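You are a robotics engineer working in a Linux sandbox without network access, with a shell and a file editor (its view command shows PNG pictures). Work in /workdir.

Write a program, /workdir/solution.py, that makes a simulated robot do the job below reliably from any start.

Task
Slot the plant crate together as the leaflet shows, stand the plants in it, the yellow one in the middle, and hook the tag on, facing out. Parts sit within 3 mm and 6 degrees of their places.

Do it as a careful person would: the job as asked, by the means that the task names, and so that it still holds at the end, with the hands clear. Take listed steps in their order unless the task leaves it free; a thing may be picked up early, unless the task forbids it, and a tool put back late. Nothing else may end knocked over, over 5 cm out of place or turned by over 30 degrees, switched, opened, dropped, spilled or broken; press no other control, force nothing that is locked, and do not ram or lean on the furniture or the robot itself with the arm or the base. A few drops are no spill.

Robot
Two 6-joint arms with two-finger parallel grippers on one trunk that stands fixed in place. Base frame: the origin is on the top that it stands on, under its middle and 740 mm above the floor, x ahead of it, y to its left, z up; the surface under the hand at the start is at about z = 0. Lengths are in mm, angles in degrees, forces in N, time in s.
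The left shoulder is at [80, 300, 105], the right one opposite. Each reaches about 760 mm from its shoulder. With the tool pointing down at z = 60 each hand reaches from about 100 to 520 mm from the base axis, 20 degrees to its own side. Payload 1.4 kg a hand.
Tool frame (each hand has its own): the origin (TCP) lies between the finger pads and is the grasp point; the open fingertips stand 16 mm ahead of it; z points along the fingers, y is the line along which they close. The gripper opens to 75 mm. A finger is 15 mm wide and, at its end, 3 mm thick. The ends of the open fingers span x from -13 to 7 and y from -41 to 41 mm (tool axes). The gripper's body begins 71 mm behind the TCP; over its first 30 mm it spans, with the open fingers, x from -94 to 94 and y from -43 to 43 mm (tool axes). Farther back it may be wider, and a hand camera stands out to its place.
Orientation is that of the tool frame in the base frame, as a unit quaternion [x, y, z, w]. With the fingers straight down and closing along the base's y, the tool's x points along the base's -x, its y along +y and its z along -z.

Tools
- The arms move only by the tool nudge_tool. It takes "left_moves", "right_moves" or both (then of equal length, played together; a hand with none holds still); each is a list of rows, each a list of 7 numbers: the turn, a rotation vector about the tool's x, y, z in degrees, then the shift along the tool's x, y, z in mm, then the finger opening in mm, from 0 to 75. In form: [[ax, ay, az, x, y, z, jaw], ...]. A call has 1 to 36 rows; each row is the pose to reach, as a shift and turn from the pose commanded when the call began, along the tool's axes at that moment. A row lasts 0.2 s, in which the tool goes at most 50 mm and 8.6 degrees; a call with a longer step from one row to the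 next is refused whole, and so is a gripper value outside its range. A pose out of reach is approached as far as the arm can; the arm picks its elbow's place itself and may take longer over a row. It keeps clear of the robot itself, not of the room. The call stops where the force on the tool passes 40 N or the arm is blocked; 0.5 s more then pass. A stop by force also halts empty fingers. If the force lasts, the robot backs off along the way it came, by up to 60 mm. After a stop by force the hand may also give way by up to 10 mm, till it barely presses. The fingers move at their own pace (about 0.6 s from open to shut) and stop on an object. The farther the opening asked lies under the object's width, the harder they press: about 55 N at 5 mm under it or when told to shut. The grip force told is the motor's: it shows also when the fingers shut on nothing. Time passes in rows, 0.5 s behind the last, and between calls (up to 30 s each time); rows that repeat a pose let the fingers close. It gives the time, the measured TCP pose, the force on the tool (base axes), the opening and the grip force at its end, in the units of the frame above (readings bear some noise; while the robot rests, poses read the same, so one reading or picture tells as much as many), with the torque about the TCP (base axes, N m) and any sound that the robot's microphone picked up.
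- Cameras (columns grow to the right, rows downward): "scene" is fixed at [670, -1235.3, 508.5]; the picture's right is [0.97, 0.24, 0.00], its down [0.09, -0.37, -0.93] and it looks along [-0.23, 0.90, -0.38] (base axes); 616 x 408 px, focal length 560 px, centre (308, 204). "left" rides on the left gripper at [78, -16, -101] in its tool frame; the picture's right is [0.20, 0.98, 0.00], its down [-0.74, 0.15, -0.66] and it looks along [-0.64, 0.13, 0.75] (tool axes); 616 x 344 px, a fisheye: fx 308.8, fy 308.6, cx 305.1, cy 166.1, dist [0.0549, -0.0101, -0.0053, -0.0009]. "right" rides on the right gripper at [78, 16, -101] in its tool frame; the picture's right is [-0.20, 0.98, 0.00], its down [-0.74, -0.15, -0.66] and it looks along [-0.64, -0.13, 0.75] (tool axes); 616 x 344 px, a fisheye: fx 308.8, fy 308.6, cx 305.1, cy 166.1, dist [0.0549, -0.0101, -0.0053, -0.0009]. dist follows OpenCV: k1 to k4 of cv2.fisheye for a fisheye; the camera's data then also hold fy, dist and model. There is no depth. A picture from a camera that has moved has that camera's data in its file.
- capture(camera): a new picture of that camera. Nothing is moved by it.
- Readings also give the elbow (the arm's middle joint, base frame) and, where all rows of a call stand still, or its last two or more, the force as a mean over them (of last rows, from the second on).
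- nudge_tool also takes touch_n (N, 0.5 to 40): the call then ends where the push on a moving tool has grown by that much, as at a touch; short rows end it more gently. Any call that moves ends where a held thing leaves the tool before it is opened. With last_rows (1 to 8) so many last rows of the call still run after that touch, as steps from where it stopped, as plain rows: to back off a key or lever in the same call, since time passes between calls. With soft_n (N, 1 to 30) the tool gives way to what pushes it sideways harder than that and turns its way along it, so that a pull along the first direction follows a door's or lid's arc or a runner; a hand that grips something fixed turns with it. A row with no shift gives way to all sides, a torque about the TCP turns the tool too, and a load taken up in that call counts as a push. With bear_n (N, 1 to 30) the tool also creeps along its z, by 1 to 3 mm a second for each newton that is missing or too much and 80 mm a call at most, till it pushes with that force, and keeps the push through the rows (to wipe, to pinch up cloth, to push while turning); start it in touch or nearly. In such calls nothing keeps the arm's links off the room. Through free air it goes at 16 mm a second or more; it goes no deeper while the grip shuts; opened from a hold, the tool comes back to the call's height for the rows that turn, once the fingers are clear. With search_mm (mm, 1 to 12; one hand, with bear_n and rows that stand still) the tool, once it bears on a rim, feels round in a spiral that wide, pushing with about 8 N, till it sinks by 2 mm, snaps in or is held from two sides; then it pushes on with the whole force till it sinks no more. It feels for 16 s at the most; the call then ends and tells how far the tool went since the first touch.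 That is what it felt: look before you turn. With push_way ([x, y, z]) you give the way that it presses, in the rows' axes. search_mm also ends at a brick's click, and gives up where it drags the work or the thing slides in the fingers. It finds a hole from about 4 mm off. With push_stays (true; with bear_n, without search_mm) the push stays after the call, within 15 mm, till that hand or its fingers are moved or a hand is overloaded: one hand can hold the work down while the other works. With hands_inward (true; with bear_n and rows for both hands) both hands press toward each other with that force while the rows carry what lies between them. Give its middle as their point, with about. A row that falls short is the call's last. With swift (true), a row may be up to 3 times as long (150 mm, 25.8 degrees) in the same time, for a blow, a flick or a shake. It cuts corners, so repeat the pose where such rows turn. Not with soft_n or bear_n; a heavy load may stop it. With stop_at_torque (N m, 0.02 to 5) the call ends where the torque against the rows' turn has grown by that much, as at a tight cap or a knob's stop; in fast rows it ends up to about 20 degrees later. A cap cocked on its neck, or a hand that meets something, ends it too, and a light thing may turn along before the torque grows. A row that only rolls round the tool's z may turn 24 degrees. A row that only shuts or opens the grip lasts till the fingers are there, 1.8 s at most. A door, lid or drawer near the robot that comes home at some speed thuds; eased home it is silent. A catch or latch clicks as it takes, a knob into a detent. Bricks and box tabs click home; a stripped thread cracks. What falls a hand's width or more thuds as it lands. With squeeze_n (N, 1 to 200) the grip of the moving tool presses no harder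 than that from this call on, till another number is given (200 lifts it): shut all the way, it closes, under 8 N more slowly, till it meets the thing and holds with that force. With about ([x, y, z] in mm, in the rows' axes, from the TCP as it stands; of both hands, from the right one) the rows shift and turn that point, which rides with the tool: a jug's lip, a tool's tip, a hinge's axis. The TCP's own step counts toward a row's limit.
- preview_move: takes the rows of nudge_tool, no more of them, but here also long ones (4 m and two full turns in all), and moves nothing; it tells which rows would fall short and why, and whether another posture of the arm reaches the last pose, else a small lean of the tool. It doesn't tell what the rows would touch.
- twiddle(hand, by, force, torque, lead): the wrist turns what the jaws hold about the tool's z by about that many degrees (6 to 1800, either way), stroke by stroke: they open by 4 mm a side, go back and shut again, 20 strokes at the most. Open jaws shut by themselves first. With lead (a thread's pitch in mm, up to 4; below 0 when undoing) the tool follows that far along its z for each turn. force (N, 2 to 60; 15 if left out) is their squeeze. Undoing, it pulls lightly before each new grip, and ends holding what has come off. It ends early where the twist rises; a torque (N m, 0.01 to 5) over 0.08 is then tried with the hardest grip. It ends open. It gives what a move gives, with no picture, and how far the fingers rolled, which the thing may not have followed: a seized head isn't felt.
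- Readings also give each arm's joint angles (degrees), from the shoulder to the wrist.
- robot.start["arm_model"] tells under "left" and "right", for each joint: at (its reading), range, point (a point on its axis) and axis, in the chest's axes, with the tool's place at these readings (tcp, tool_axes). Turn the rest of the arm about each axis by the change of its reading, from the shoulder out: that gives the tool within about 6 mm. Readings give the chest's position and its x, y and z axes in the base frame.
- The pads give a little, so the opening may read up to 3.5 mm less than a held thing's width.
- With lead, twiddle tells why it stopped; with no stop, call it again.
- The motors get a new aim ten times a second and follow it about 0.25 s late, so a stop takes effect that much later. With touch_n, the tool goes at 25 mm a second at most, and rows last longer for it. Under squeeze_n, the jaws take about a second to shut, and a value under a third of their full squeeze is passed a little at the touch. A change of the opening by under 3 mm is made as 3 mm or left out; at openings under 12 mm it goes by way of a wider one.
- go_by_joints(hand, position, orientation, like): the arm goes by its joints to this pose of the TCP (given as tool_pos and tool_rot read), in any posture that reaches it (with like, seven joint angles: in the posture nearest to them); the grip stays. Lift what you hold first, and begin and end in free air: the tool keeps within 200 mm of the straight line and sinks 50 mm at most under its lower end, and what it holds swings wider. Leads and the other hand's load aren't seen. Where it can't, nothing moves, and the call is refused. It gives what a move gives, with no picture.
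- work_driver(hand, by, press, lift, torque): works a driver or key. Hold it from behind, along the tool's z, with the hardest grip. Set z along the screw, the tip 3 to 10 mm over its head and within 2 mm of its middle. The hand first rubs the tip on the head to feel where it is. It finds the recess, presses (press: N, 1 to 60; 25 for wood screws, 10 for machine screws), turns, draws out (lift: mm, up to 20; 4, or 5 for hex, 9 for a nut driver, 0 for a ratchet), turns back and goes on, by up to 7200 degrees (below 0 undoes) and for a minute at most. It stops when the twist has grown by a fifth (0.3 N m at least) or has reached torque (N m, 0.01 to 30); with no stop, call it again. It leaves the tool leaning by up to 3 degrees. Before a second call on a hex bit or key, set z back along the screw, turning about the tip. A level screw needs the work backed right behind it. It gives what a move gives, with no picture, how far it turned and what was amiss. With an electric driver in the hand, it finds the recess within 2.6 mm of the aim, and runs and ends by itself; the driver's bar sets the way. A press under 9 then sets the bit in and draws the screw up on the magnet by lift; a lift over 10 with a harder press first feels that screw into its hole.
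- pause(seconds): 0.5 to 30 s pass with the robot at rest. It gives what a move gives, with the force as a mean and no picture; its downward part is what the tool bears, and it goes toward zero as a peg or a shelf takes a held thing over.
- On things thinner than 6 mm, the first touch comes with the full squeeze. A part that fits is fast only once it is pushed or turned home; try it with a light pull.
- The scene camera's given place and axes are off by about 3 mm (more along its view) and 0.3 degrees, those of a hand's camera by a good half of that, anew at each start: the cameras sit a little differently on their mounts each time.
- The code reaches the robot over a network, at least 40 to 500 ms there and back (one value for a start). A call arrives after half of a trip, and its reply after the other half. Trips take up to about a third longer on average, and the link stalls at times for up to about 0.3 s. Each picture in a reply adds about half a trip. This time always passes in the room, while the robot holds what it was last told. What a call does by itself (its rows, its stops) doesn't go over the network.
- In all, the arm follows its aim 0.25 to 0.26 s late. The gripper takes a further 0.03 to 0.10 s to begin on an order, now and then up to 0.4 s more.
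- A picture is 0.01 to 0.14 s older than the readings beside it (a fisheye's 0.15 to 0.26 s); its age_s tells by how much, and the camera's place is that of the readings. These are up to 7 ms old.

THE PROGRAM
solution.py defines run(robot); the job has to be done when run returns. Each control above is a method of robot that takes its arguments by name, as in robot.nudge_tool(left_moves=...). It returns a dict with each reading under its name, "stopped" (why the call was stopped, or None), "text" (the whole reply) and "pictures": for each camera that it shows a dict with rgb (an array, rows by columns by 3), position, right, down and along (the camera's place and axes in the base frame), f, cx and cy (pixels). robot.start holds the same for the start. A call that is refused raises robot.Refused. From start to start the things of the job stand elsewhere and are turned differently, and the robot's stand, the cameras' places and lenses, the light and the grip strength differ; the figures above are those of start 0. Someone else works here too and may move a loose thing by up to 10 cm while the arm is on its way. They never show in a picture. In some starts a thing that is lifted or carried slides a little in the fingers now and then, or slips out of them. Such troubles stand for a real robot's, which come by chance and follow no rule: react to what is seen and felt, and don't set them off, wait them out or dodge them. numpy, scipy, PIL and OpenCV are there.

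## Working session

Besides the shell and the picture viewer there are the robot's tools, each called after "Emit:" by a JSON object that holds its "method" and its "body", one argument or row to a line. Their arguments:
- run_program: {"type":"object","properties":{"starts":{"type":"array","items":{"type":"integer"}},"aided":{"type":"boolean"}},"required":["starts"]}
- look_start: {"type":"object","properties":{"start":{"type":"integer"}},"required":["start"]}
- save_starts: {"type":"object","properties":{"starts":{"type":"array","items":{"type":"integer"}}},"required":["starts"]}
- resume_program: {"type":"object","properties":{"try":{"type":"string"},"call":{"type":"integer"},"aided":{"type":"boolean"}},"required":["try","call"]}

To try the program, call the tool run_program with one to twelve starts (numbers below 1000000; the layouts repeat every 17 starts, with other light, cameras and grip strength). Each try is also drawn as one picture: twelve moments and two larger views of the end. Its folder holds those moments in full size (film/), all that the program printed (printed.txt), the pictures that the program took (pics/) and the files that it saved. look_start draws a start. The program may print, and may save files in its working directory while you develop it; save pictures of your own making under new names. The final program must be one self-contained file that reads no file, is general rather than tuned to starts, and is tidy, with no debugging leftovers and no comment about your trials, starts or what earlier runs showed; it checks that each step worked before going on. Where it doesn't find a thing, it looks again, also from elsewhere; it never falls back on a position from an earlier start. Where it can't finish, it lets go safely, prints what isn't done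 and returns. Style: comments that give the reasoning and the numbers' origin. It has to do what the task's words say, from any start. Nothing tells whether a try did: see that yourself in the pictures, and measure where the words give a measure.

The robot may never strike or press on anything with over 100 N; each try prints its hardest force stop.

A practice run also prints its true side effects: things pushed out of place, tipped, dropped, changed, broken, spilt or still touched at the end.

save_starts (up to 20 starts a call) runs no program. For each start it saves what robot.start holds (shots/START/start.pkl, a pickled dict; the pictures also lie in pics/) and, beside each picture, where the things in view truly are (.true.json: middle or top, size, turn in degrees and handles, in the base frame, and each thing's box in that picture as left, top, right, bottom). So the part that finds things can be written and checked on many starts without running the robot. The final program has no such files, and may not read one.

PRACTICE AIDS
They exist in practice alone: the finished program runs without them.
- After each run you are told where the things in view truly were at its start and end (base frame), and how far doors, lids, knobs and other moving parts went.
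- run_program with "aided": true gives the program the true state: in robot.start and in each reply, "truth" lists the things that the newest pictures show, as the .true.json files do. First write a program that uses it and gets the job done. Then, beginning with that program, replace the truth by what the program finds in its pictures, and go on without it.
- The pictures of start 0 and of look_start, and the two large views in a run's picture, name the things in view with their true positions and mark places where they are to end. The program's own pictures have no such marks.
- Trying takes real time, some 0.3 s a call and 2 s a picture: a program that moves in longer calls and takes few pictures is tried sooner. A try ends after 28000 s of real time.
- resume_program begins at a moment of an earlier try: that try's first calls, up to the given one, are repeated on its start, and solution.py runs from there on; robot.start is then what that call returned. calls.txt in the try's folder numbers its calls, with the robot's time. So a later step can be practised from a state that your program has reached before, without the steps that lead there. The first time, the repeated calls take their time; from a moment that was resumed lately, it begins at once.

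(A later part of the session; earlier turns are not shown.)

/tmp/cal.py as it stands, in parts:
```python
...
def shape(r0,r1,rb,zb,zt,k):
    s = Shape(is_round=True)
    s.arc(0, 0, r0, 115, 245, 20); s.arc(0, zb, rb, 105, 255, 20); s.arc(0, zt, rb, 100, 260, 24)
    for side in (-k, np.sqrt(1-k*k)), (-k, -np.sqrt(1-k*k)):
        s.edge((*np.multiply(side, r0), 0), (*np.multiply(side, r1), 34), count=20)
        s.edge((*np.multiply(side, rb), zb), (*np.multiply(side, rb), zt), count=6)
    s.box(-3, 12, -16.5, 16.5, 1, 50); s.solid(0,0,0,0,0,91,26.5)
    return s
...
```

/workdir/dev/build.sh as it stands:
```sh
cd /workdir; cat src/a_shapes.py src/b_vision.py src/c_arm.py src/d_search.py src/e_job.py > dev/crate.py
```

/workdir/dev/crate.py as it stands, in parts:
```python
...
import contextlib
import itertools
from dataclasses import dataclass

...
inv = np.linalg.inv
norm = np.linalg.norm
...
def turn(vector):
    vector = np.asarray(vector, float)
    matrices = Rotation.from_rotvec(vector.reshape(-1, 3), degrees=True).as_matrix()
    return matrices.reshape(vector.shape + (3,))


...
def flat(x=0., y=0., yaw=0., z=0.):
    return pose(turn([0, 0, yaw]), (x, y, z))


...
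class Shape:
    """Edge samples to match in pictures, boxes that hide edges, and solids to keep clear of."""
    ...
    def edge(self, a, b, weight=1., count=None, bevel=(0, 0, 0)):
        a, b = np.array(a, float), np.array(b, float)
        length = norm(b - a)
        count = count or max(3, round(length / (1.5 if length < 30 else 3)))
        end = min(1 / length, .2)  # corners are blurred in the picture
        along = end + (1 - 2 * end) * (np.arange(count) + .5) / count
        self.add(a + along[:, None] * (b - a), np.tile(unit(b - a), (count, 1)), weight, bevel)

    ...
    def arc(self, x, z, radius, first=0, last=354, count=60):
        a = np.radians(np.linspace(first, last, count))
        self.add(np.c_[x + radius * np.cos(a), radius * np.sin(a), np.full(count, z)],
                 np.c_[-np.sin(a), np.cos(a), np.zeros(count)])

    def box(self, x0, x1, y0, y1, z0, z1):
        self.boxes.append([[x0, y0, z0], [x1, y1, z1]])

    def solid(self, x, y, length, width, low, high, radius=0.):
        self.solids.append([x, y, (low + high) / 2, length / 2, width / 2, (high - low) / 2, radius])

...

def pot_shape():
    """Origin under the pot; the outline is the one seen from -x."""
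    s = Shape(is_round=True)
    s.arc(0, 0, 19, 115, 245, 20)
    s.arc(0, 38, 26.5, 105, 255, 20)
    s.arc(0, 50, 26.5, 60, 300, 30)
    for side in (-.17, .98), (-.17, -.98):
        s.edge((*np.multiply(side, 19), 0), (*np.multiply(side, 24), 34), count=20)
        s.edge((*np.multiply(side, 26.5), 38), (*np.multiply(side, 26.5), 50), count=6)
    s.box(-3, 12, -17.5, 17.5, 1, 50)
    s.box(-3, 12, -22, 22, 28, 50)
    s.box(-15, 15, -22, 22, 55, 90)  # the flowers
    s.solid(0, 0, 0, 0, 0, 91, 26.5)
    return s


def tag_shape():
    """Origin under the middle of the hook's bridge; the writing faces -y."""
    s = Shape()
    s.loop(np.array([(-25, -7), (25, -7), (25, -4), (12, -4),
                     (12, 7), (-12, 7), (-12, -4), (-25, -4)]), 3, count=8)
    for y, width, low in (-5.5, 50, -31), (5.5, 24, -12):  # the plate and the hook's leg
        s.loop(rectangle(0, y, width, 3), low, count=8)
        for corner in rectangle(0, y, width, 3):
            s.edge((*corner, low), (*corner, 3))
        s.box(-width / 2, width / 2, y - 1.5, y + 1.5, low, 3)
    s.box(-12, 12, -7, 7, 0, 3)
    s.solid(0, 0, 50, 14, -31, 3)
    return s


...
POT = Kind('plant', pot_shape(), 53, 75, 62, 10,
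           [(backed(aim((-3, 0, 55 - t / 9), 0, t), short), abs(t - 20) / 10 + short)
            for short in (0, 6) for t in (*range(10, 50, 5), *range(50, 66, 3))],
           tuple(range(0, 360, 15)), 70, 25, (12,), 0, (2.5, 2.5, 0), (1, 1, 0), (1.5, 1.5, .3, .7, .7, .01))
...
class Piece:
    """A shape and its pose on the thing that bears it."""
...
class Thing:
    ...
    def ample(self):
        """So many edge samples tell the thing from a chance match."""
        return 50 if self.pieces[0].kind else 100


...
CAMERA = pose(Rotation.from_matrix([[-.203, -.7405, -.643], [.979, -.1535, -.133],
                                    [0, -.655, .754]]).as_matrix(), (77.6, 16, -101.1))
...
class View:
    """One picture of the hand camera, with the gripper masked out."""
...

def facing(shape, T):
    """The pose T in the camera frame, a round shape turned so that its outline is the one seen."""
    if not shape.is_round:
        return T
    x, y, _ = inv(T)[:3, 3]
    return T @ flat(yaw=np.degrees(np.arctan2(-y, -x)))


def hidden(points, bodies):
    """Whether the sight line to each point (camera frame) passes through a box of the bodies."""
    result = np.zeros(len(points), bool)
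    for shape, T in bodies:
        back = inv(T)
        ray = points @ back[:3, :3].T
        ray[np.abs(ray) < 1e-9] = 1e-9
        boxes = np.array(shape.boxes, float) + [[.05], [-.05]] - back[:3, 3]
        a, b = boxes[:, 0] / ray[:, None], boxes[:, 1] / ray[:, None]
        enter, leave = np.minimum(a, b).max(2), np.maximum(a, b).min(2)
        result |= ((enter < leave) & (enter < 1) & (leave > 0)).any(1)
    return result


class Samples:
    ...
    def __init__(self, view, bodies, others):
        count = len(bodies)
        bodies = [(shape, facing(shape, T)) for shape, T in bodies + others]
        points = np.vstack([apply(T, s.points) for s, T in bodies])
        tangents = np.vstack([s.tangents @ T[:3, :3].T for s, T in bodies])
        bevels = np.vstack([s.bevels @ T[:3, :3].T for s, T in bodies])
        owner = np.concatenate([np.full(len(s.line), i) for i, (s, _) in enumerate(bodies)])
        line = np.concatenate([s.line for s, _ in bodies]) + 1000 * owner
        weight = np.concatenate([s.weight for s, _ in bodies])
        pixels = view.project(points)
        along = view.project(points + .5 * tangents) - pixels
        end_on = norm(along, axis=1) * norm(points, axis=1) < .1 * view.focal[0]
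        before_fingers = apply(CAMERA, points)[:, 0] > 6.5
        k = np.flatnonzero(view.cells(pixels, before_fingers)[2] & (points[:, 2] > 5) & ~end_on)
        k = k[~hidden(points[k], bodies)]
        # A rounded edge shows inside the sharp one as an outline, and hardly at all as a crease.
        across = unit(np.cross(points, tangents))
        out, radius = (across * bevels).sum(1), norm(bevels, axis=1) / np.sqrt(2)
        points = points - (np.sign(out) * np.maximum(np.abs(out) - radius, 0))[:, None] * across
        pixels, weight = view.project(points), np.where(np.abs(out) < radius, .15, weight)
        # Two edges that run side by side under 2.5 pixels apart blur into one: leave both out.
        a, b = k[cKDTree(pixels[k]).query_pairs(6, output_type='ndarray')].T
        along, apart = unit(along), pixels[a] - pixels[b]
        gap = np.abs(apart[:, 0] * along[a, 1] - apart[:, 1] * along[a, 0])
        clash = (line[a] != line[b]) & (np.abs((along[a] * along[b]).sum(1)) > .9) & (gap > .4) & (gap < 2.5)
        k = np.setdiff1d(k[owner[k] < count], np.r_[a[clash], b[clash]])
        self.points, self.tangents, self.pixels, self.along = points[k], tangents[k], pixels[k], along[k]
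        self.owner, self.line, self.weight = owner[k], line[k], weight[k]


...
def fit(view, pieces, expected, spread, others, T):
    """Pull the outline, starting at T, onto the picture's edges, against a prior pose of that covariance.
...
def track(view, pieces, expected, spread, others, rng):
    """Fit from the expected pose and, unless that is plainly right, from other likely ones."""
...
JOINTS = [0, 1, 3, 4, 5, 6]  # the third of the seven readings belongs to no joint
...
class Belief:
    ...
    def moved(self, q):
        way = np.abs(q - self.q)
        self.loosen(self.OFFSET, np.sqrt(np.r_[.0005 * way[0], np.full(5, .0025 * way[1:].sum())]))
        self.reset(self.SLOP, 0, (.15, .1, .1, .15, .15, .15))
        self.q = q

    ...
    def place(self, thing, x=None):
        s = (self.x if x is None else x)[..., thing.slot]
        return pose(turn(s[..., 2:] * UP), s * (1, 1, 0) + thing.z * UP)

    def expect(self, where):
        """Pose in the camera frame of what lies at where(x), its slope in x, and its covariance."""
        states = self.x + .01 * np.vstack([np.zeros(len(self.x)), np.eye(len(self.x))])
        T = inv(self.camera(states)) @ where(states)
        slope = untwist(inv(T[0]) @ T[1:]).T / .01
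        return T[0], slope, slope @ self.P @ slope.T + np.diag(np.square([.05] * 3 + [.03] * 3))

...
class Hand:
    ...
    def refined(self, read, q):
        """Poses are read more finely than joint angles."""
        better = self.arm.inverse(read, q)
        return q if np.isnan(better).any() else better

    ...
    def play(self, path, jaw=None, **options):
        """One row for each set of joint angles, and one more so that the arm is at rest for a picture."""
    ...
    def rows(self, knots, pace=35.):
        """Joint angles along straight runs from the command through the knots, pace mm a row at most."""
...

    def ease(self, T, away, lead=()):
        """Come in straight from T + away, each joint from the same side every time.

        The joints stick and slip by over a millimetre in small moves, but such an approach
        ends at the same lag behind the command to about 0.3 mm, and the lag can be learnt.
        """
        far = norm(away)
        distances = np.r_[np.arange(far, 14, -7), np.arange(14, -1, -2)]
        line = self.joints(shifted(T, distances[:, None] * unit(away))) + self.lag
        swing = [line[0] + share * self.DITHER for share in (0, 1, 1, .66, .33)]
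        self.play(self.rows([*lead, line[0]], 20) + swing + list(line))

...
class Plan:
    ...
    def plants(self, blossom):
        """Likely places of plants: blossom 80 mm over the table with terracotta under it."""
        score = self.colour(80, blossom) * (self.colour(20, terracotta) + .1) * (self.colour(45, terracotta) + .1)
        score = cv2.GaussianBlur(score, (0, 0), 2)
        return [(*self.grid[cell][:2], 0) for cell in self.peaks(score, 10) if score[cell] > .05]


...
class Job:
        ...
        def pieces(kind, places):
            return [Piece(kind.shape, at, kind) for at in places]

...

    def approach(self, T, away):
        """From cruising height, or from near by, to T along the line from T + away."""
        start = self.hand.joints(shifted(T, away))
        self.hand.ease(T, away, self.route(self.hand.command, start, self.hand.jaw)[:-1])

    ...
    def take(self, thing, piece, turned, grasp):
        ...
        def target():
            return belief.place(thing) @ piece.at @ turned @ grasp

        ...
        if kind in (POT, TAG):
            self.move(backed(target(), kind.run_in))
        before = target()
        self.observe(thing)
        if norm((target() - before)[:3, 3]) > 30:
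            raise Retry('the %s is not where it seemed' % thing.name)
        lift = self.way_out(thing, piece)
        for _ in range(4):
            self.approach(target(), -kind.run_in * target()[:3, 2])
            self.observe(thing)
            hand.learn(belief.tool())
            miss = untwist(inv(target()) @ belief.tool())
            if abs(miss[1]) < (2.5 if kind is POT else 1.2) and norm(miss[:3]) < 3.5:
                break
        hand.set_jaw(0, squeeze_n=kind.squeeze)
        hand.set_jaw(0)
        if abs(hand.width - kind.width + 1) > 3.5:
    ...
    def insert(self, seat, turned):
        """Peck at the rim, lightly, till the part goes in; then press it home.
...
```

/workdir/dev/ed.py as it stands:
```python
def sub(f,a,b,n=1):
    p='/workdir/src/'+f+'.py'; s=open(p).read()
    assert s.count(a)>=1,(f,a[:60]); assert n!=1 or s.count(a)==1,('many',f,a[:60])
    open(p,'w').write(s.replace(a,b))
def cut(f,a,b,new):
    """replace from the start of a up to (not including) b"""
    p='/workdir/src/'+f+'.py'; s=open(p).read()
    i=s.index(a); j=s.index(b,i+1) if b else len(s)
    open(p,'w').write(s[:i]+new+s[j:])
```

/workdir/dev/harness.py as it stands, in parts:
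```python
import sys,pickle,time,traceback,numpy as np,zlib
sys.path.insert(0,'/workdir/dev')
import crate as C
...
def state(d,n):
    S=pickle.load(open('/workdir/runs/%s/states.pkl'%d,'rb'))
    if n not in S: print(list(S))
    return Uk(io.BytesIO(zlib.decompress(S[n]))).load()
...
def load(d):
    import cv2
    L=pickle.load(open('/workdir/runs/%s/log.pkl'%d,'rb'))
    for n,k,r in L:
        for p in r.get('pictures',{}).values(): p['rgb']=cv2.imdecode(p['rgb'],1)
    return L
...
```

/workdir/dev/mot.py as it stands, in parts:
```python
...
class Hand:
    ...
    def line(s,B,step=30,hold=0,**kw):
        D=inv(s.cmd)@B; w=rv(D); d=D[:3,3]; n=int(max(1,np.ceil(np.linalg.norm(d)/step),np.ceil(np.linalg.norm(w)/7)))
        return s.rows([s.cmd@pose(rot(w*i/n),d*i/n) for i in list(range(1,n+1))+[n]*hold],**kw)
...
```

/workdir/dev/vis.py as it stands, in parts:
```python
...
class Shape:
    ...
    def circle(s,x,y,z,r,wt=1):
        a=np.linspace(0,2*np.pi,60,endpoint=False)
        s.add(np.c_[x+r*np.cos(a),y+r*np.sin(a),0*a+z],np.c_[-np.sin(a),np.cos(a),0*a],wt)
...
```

View /workdir/v/a.png

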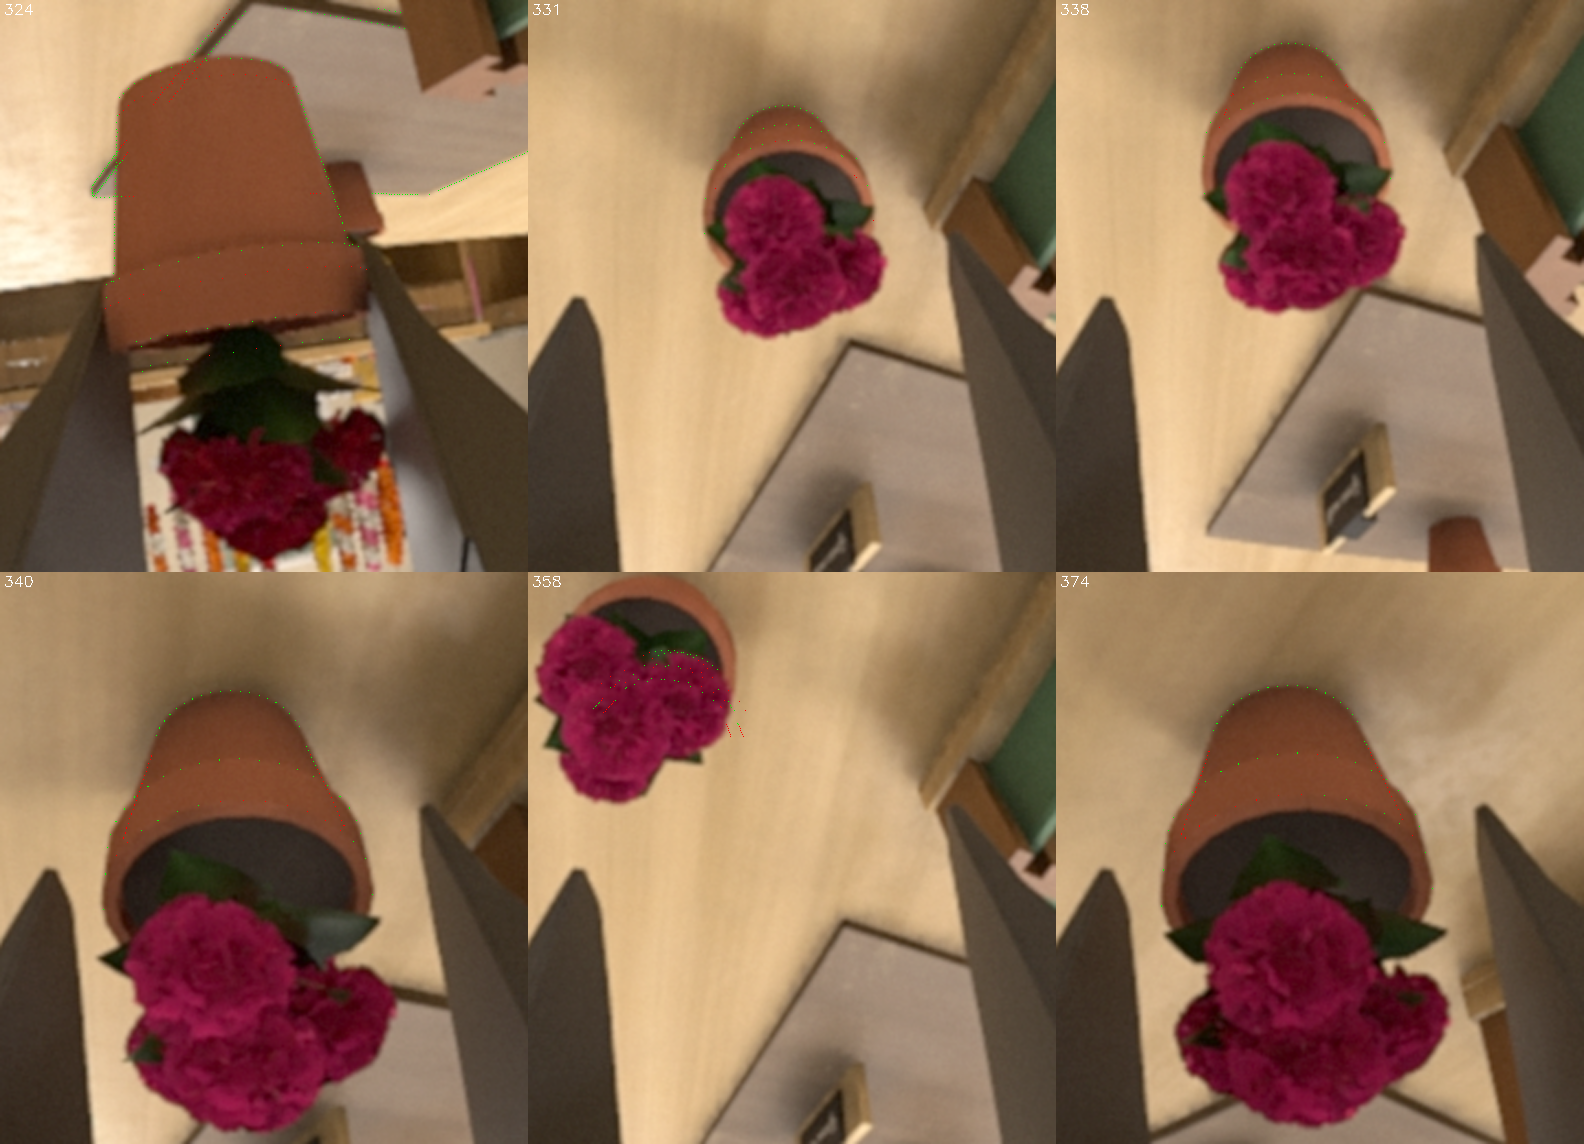

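```bash
cd /workdir && cat > /tmp/e7.py <<'E'
import sys; sys.path.insert(0,'/workdir/dev')
from ed import *
cut('a_shapes','def pot_shape():','def tag_shape','''@functools.cache
def pot_shape(far=200., high=150.):
    """Origin under the pot; the outline is the one seen from (-far, 0, high)."""
    s = Shape(is_round=True)
    # The flanks lie where the sight lines touch the cone and the band that tops it.
    cone, band = np.degrees(np.arccos(np.clip([-(19 + .145 * high) / far, -26.4 / far], -.95, .95)))
    for side in 1, -1:
        s.edge(turn([0, 0, side * cone]) @ (19, 0, 0), turn([0, 0, side * cone]) @ (23.9, 0, 34), count=20)
        s.edge(turn([0, 0, side * band]) @ (26.4, 0, 38), turn([0, 0, side * band]) @ (26.4, 0, 50), count=6)
    s.arc(0, 0, 19, *((cone + 8, 352 - cone, 20) if high > -10 else (0, 351, 40)))
    s.arc(0, 38, 26.4, band + 5, 355 - band, 24)
    if high < 60:
        s.arc(0, 50, 26.4, band + 5, 355 - band, 24)
    else:  # from above the rim shows against the soil, and at its sides
        s.arc(0, 50, 23.3, 95, 265, 30)
        s.arc(0, 50, 26.4, 70, band, 6)
        s.arc(0, 50, 26.4, 360 - band, 290, 6)
        share = (38 - s.points[:, 2:]) / (high - s.points[:, 2:])
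        under_band = norm((s.points + share * ((-far, 0, high) - s.points))[:, :2], axis=1) < 26.9
        s.weight[under_band & (s.points[:, 2] < 37)] = 0
    for top in 10, 24:
        s.box(0, 12, -16 - .145 * top, 16 + .145 * top, top - 9, 50)
    s.box(0, 12, -24, 24, 36, 49)
    s.box(-15, 15, -22, 22, 55, 90)  # the flowers
    s.solid(0, 0, 0, 0, 0, 91, 26.5)
    return s


''')
sub('a_shapes','import itertools\n','import functools\nimport itertools\n')
cut('b_vision','def facing(','def hidden(','''def facing(shape, T):
    """The shape and its pose T in the camera frame; a pot's outline is the one seen from there."""
    if not shape.is_round:
        return shape, T
    x, y, z = inv(T)[:3, 3]
    return (pot_shape(max(10, round(np.hypot(x, y), -1)), round(z, -1)),
            T @ flat(yaw=np.degrees(np.arctan2(-y, -x))))


''')
sub('b_vision','bodies = [(shape, facing(shape, T)) for shape, T in bodies + others]','bodies = [facing(shape, T) for shape, T in bodies + others]')
sub('b_vision','(points[:, 2] > 5) & ~end_on)','(points[:, 2] > 5) & ~end_on & (weight > 0))')
sub('a_shapes','return 50 if self.pieces[0].kind else 100','return 40 if self.pieces[0].kind else 100')
sub('c_arm','def ease(self, T, away, lead=()):','def ease(self, T, away, lead=(), rest=0):')
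sub('c_arm','self.play(self.rows([*lead, line[0]], 20) + swing + list(line))','self.play(self.rows([*lead, line[0]], 20) + swing + list(line) + rest * [line[-1]])')
sub('e_job','def approach(self, T, away):','def approach(self, T, away, rest=0):')
sub('e_job','self.hand.jaw)[:-1])','self.hand.jaw)[:-1], rest)')
sub('e_job','self.approach(target(), -kind.run_in * target()[:3, 2])','self.approach(target(), -kind.run_in * target()[:3, 2], 9)  # at rest, the arm sags for 2 s')
E
python3 /tmp/e7.py; sh dev/build.sh; cat > /tmp/chk.py <<'E'
import sys; sys.path.insert(0,'/workdir/dev')
import pickle,numpy as np,cv2
from crate import *
import harness
D=pickle.load(open('/tmp/pots.pkl','rb'))
out=[]
for n,v,T,sp,h in D[17:]:
    m=fit(v,[Piece(POT.shape)],T,np.diag(np.square([.8,.8,.8,.5,.5,.01])),[],T)
    out.append('%d:%.0f/%.2f'%(n,m.seen,m.share))
print(' '.join(out))
L=harness.load('014_start5'); S=pickle.load(open('runs/014_start5/states.pkl','rb'))
j=harness.state('014_start5',335); b=j.belief; pl=j.plants[0]
ims=[]
for c in 331,338,340:
    v=View(L[c][2]['pictures']['right'],75); b.moved(j.hand.refined(v.read_pose@inv(CAMERA),np.array(L[c-1][2]['right_joint angles'])[JOINTS]))
    pl.pieces[0].shape=POT.shape
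    e,sl,sp=b.expect(lambda x:b.place(pl,x)); m=track(v,pl.pieces,e,sp,[],j.rng); print(c,m.seen,m.share,m.surprise)
    im=cv2.resize(v.rgb[:260,200:440,::-1],None,fx=2.6,fy=2.6,interpolation=cv2.INTER_CUBIC)
    for (x,y),ok in zip((m.samples.pixels-(200,0)+.5)*2.6-.5,m.found): cv2.circle(im,(int(round(x)),int(round(y))),1,(0,255,0) if ok else (0,0,255),-1)
    ims.append(im)
cv2.imwrite('v/a.png',np.hstack(ims))
E
python3 /tmp/chk.py
```

```text
262:110/0.94 262:121/0.82 265:113/0.96 267:134/0.96 269:134/0.96 273:108/0.87 276:108/0.89 278:108/0.89 280:108/0.88 292:112/0.94 292:117/0.94 295:123/0.95 297:115/0.90 302:121/0.96 304:124/0.91 304:130/0.94 307:116/0.94 309:116/0.94 314:121/0.95 316:124/0.87 316:130/0.94 319:112/0.94 321:112/0.94 326:124/0.89 326:130/0.96 329:111/0.96 331:116/0.94 335:95/0.69 338:99/0.72 340:99/0.71 342:99/0.71
331 84.0 0.9213483146067416 0.30490711991719616
338 102.0 0.9345794392523364 1.102430455462144
340 112.0 0.9572649572649573 0.9462578347165698
```

View /workdir/v/a.png

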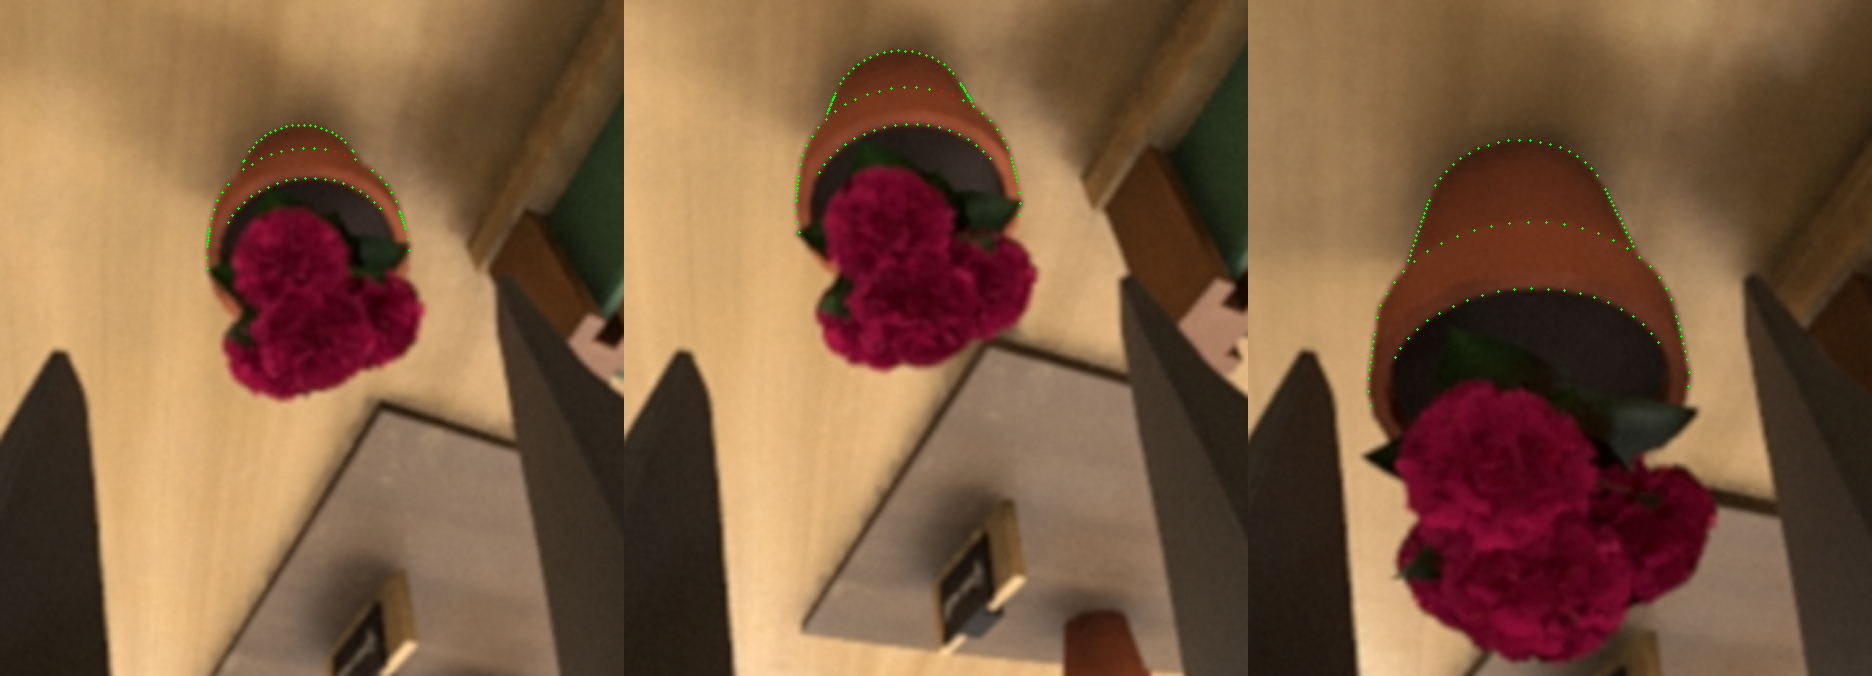

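```bash
cd /workdir; ls; cat solution.py; cat dev/build.sh; wc -l src/*.py dev/crate.py; cat dev/harness.py
```

```text
dev
pics
runs
shots
solution.py
src
start0
v
import sys; sys.path.insert(0,'/workdir/dev')
from harness import run
cd /workdir; cat src/a_shapes.py src/b_vision.py src/c_arm.py src/d_search.py src/e_job.py > dev/crate.py
   361 src/a_shapes.py
   249 src/b_vision.py
   341 src/c_arm.py
   125 src/d_search.py
   595 src/e_job.py
  1671 dev/crate.py
  3342 total
import sys,pickle,time,traceback,numpy as np,zlib
sys.path.insert(0,'/workdir/dev')
import crate as C
np.set_printoptions(precision=1,suppress=True,linewidth=220)
class Rec:
    def __init__(s,robot): s.r=robot; s.start=robot.start; s.log=[('start',{},robot.start)]; s.Refused=robot.Refused; s.t=0
    def __getattr__(s,n):
        def f(**k):
            r=getattr(s.r,n)(**k); s.log.append((n,k,r)); s.t=r.get('time',s.t); return r
        return f
class Play:
    class Refused(Exception): pass
    def __init__(s,log): s.all=log; s.start=log[0][2]; s.log=log[:1]; s.t=0
    def __getattr__(s,n):
        def f(**k):
            if len(s.log)>=len(s.all): raise EOFError
            e=s.all[len(s.log)]; assert e[0]==n,(len(s.log),n,e[0]); s.log.append(e); s.t=e[2].get('time',s.t); return e[2]
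        return f
R=None; J=None
OUT=sys.stdout
def P(*a): print('[%d]'%(len(R.log)-1),*a,file=OUT,flush=True)
def say(*a):
    P('SAY',*a)
    if OUT is not sys.stdout: print(*a)

def wrap(cls,name,after=None,before=None):
    f=getattr(cls,name)
    def g(s,*a,**k):
        if before: before(s,*a,**k)
        r=f(s,*a,**k)
        if after: after(s,r,*a,**k)
        return r
    setattr(cls,name,g)
last={}; OV=[]
_track=C.track
def track(view,pieces,expected,spread,others,rng):
    m=_track(view,pieces,expected,spread,others,rng); last.update(m=m,view=view,jump=C.untwist(C.inv(expected)@m.T),spread=spread); OV.append((len(R.log)-1,m.samples.pixels.astype(np.float32),m.found.copy(),m.share)); return m

def ms():
    m=last['m']; j=last['jump']; return 'n%d %.2f d%.0f'%(m.seen,m.share,j@C.inv(last['spread'])@j)
import io
STATES={}
SHARED=lambda:[C.POST,C.LONG,C.END,C.POT,C.TAG]+[k.shape for k in (C.POST,C.LONG,C.END,C.POT,C.TAG)]
class Pk(pickle.Pickler):
    def persistent_id(s,o):
        if o is R: return -1
        if isinstance(o,(C.Kind,C.Shape)):
            for i,k in enumerate(SHARED()):
                if o is k: return i
class Uk(pickle.Unpickler):
    def persistent_load(s,i): return R if i==-1 else SHARED()[i]
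def snap(tag=None):
    f=io.BytesIO(); Pk(f).dump(J); STATES[len(R.log)-1 if tag is None else tag]=zlib.compress(f.getvalue())
def state(d,n):
    S=pickle.load(open('/workdir/runs/%s/states.pkl'%d,'rb'))
    if n not in S: print(list(S))
    return Uk(io.BytesIO(zlib.decompress(S[n]))).load()
def hook():
    C.track=track; C.print=say
    _b=C.blooms
    def blooms(v,T,b):
        r=_b(v,T,b); pts=np.array(list(C.itertools.product(range(-15,16,5),range(-15,16,5),(75,85)))); ro,co,sh=v.cells(v.project(C.apply(T,pts)))
        if r is not None: P('    blooms',b.__name__,'%.2f'%b(*v.image[ro,co][sh].T).mean(),r)
        return r
    C.blooms=blooms
    def init(s,r,*a):
        global J; J=s
    wrap(C.Job,'__init__',init)
    wrap(C.Job,'see',lambda s,r,v,t,*a:P('  see',t.name,ms(),s.belief.x[t.slot],'off',s.belief.offset,'' if r else 'FAIL %s'%r))
    wrap(C.Job,'see_held',lambda s,r,v:P('  held',ms(),s.belief.x[18:24],'mount',s.belief.x[12:15],'w',s.hand.width,'' if r else 'FAIL'))
    wrap(C.Job,'refit',lambda s,r,v,p,sp:P('  refit',p.kind.name,ms(),C.untwist(p.at),'' if r else 'FAIL %s'%r))
    wrap(C.Job,'locate',lambda s,r,t,*a:P('locate',t.name,r,s.belief.x[t.slot],t.z,'off',s.belief.offset))
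    def tilt(T): return 'tilt %.0f'%np.degrees(np.arccos(-T[2,2]))
    wrap(C.Job,'take',before=lambda s,t,p,y,g:P('TAKE',p.kind.name,t.name,p.at[:2,3],'heading %.0f'%C.yaw_of(p.at@y@g@np.diag([-1.,1,-1,1])),tilt(g),'t',R.t,'cpu %.0f'%time.process_time()))
    wrap(C.Job,'insert',before=lambda s,seat,y:P('INSERT',seat.kind.name,seat.at[:2,3],'turn %.0f'%C.yaw_of(y)),after=lambda s,r,seat,y:P('HOME'))
    wrap(C.Job,'choose',before=lambda s,*a:snap())
    wrap(C.Job,'put',before=lambda s,*a:snap())
    wrap(C.Job,'find_again',before=lambda s,t:P('FIND',t.name))
    wrap(C.Job,'set_down',before=lambda s:P('STAGE'))
    wrap(C.Hand,'learn',lambda s,r,*a:P('  lag',np.round(s.lag*10)))
    def prof(fr,ev,arg):
        if ev=='return' and fr.f_code.co_name=='measure' and arg is not None: P(' ERR',np.round(arg,2).tolist(),'F',R.log[-2][2].get('right_contact_force'))
        if ev=='return' and fr.f_code.co_name=='take' and 'miss' in fr.f_locals: P(' miss',fr.f_locals['miss'],'w',J.hand.width)
    sys.setprofile(prof)
def run(robot,live=True):
    global R,OUT
    if live: OUT=open('detail.txt','w')
    R=Rec(robot) if live else robot; hook()
    try: C.run(R)
    except EOFError: pass
    except Exception: say(traceback.format_exc())
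    finally:
        sys.setprofile(None); P('end t',R.t,'cpu %.0f'%time.process_time())
        snap('end'); pickle.dump(STATES,open('states.pkl' if live else '/workdir/runs/%s/states.pkl'%sys.argv[1],'wb'))
        pickle.dump(OV,open('ov.pkl' if live else '/workdir/runs/%s/ov.pkl'%sys.argv[1],'wb'))
        if live:
            import cv2
            for n,k,r in R.log:
                for p in r.get('pictures',{}).values(): p['rgb']=cv2.imencode('.png',np.ascontiguousarray(p['rgb']))[1]
            pickle.dump(R.log,open('log.pkl','wb'))
def load(d):
    import cv2
    L=pickle.load(open('/workdir/runs/%s/log.pkl'%d,'rb'))
    for n,k,r in L:
        for p in r.get('pictures',{}).values(): p['rgb']=cv2.imdecode(p['rgb'],1)
    return L
if __name__=='__main__':
  import harness; harness.run(harness.Play(load(sys.argv[1])[:int(sys.argv[2])+1 if len(sys.argv)>2 else None]),False)
```

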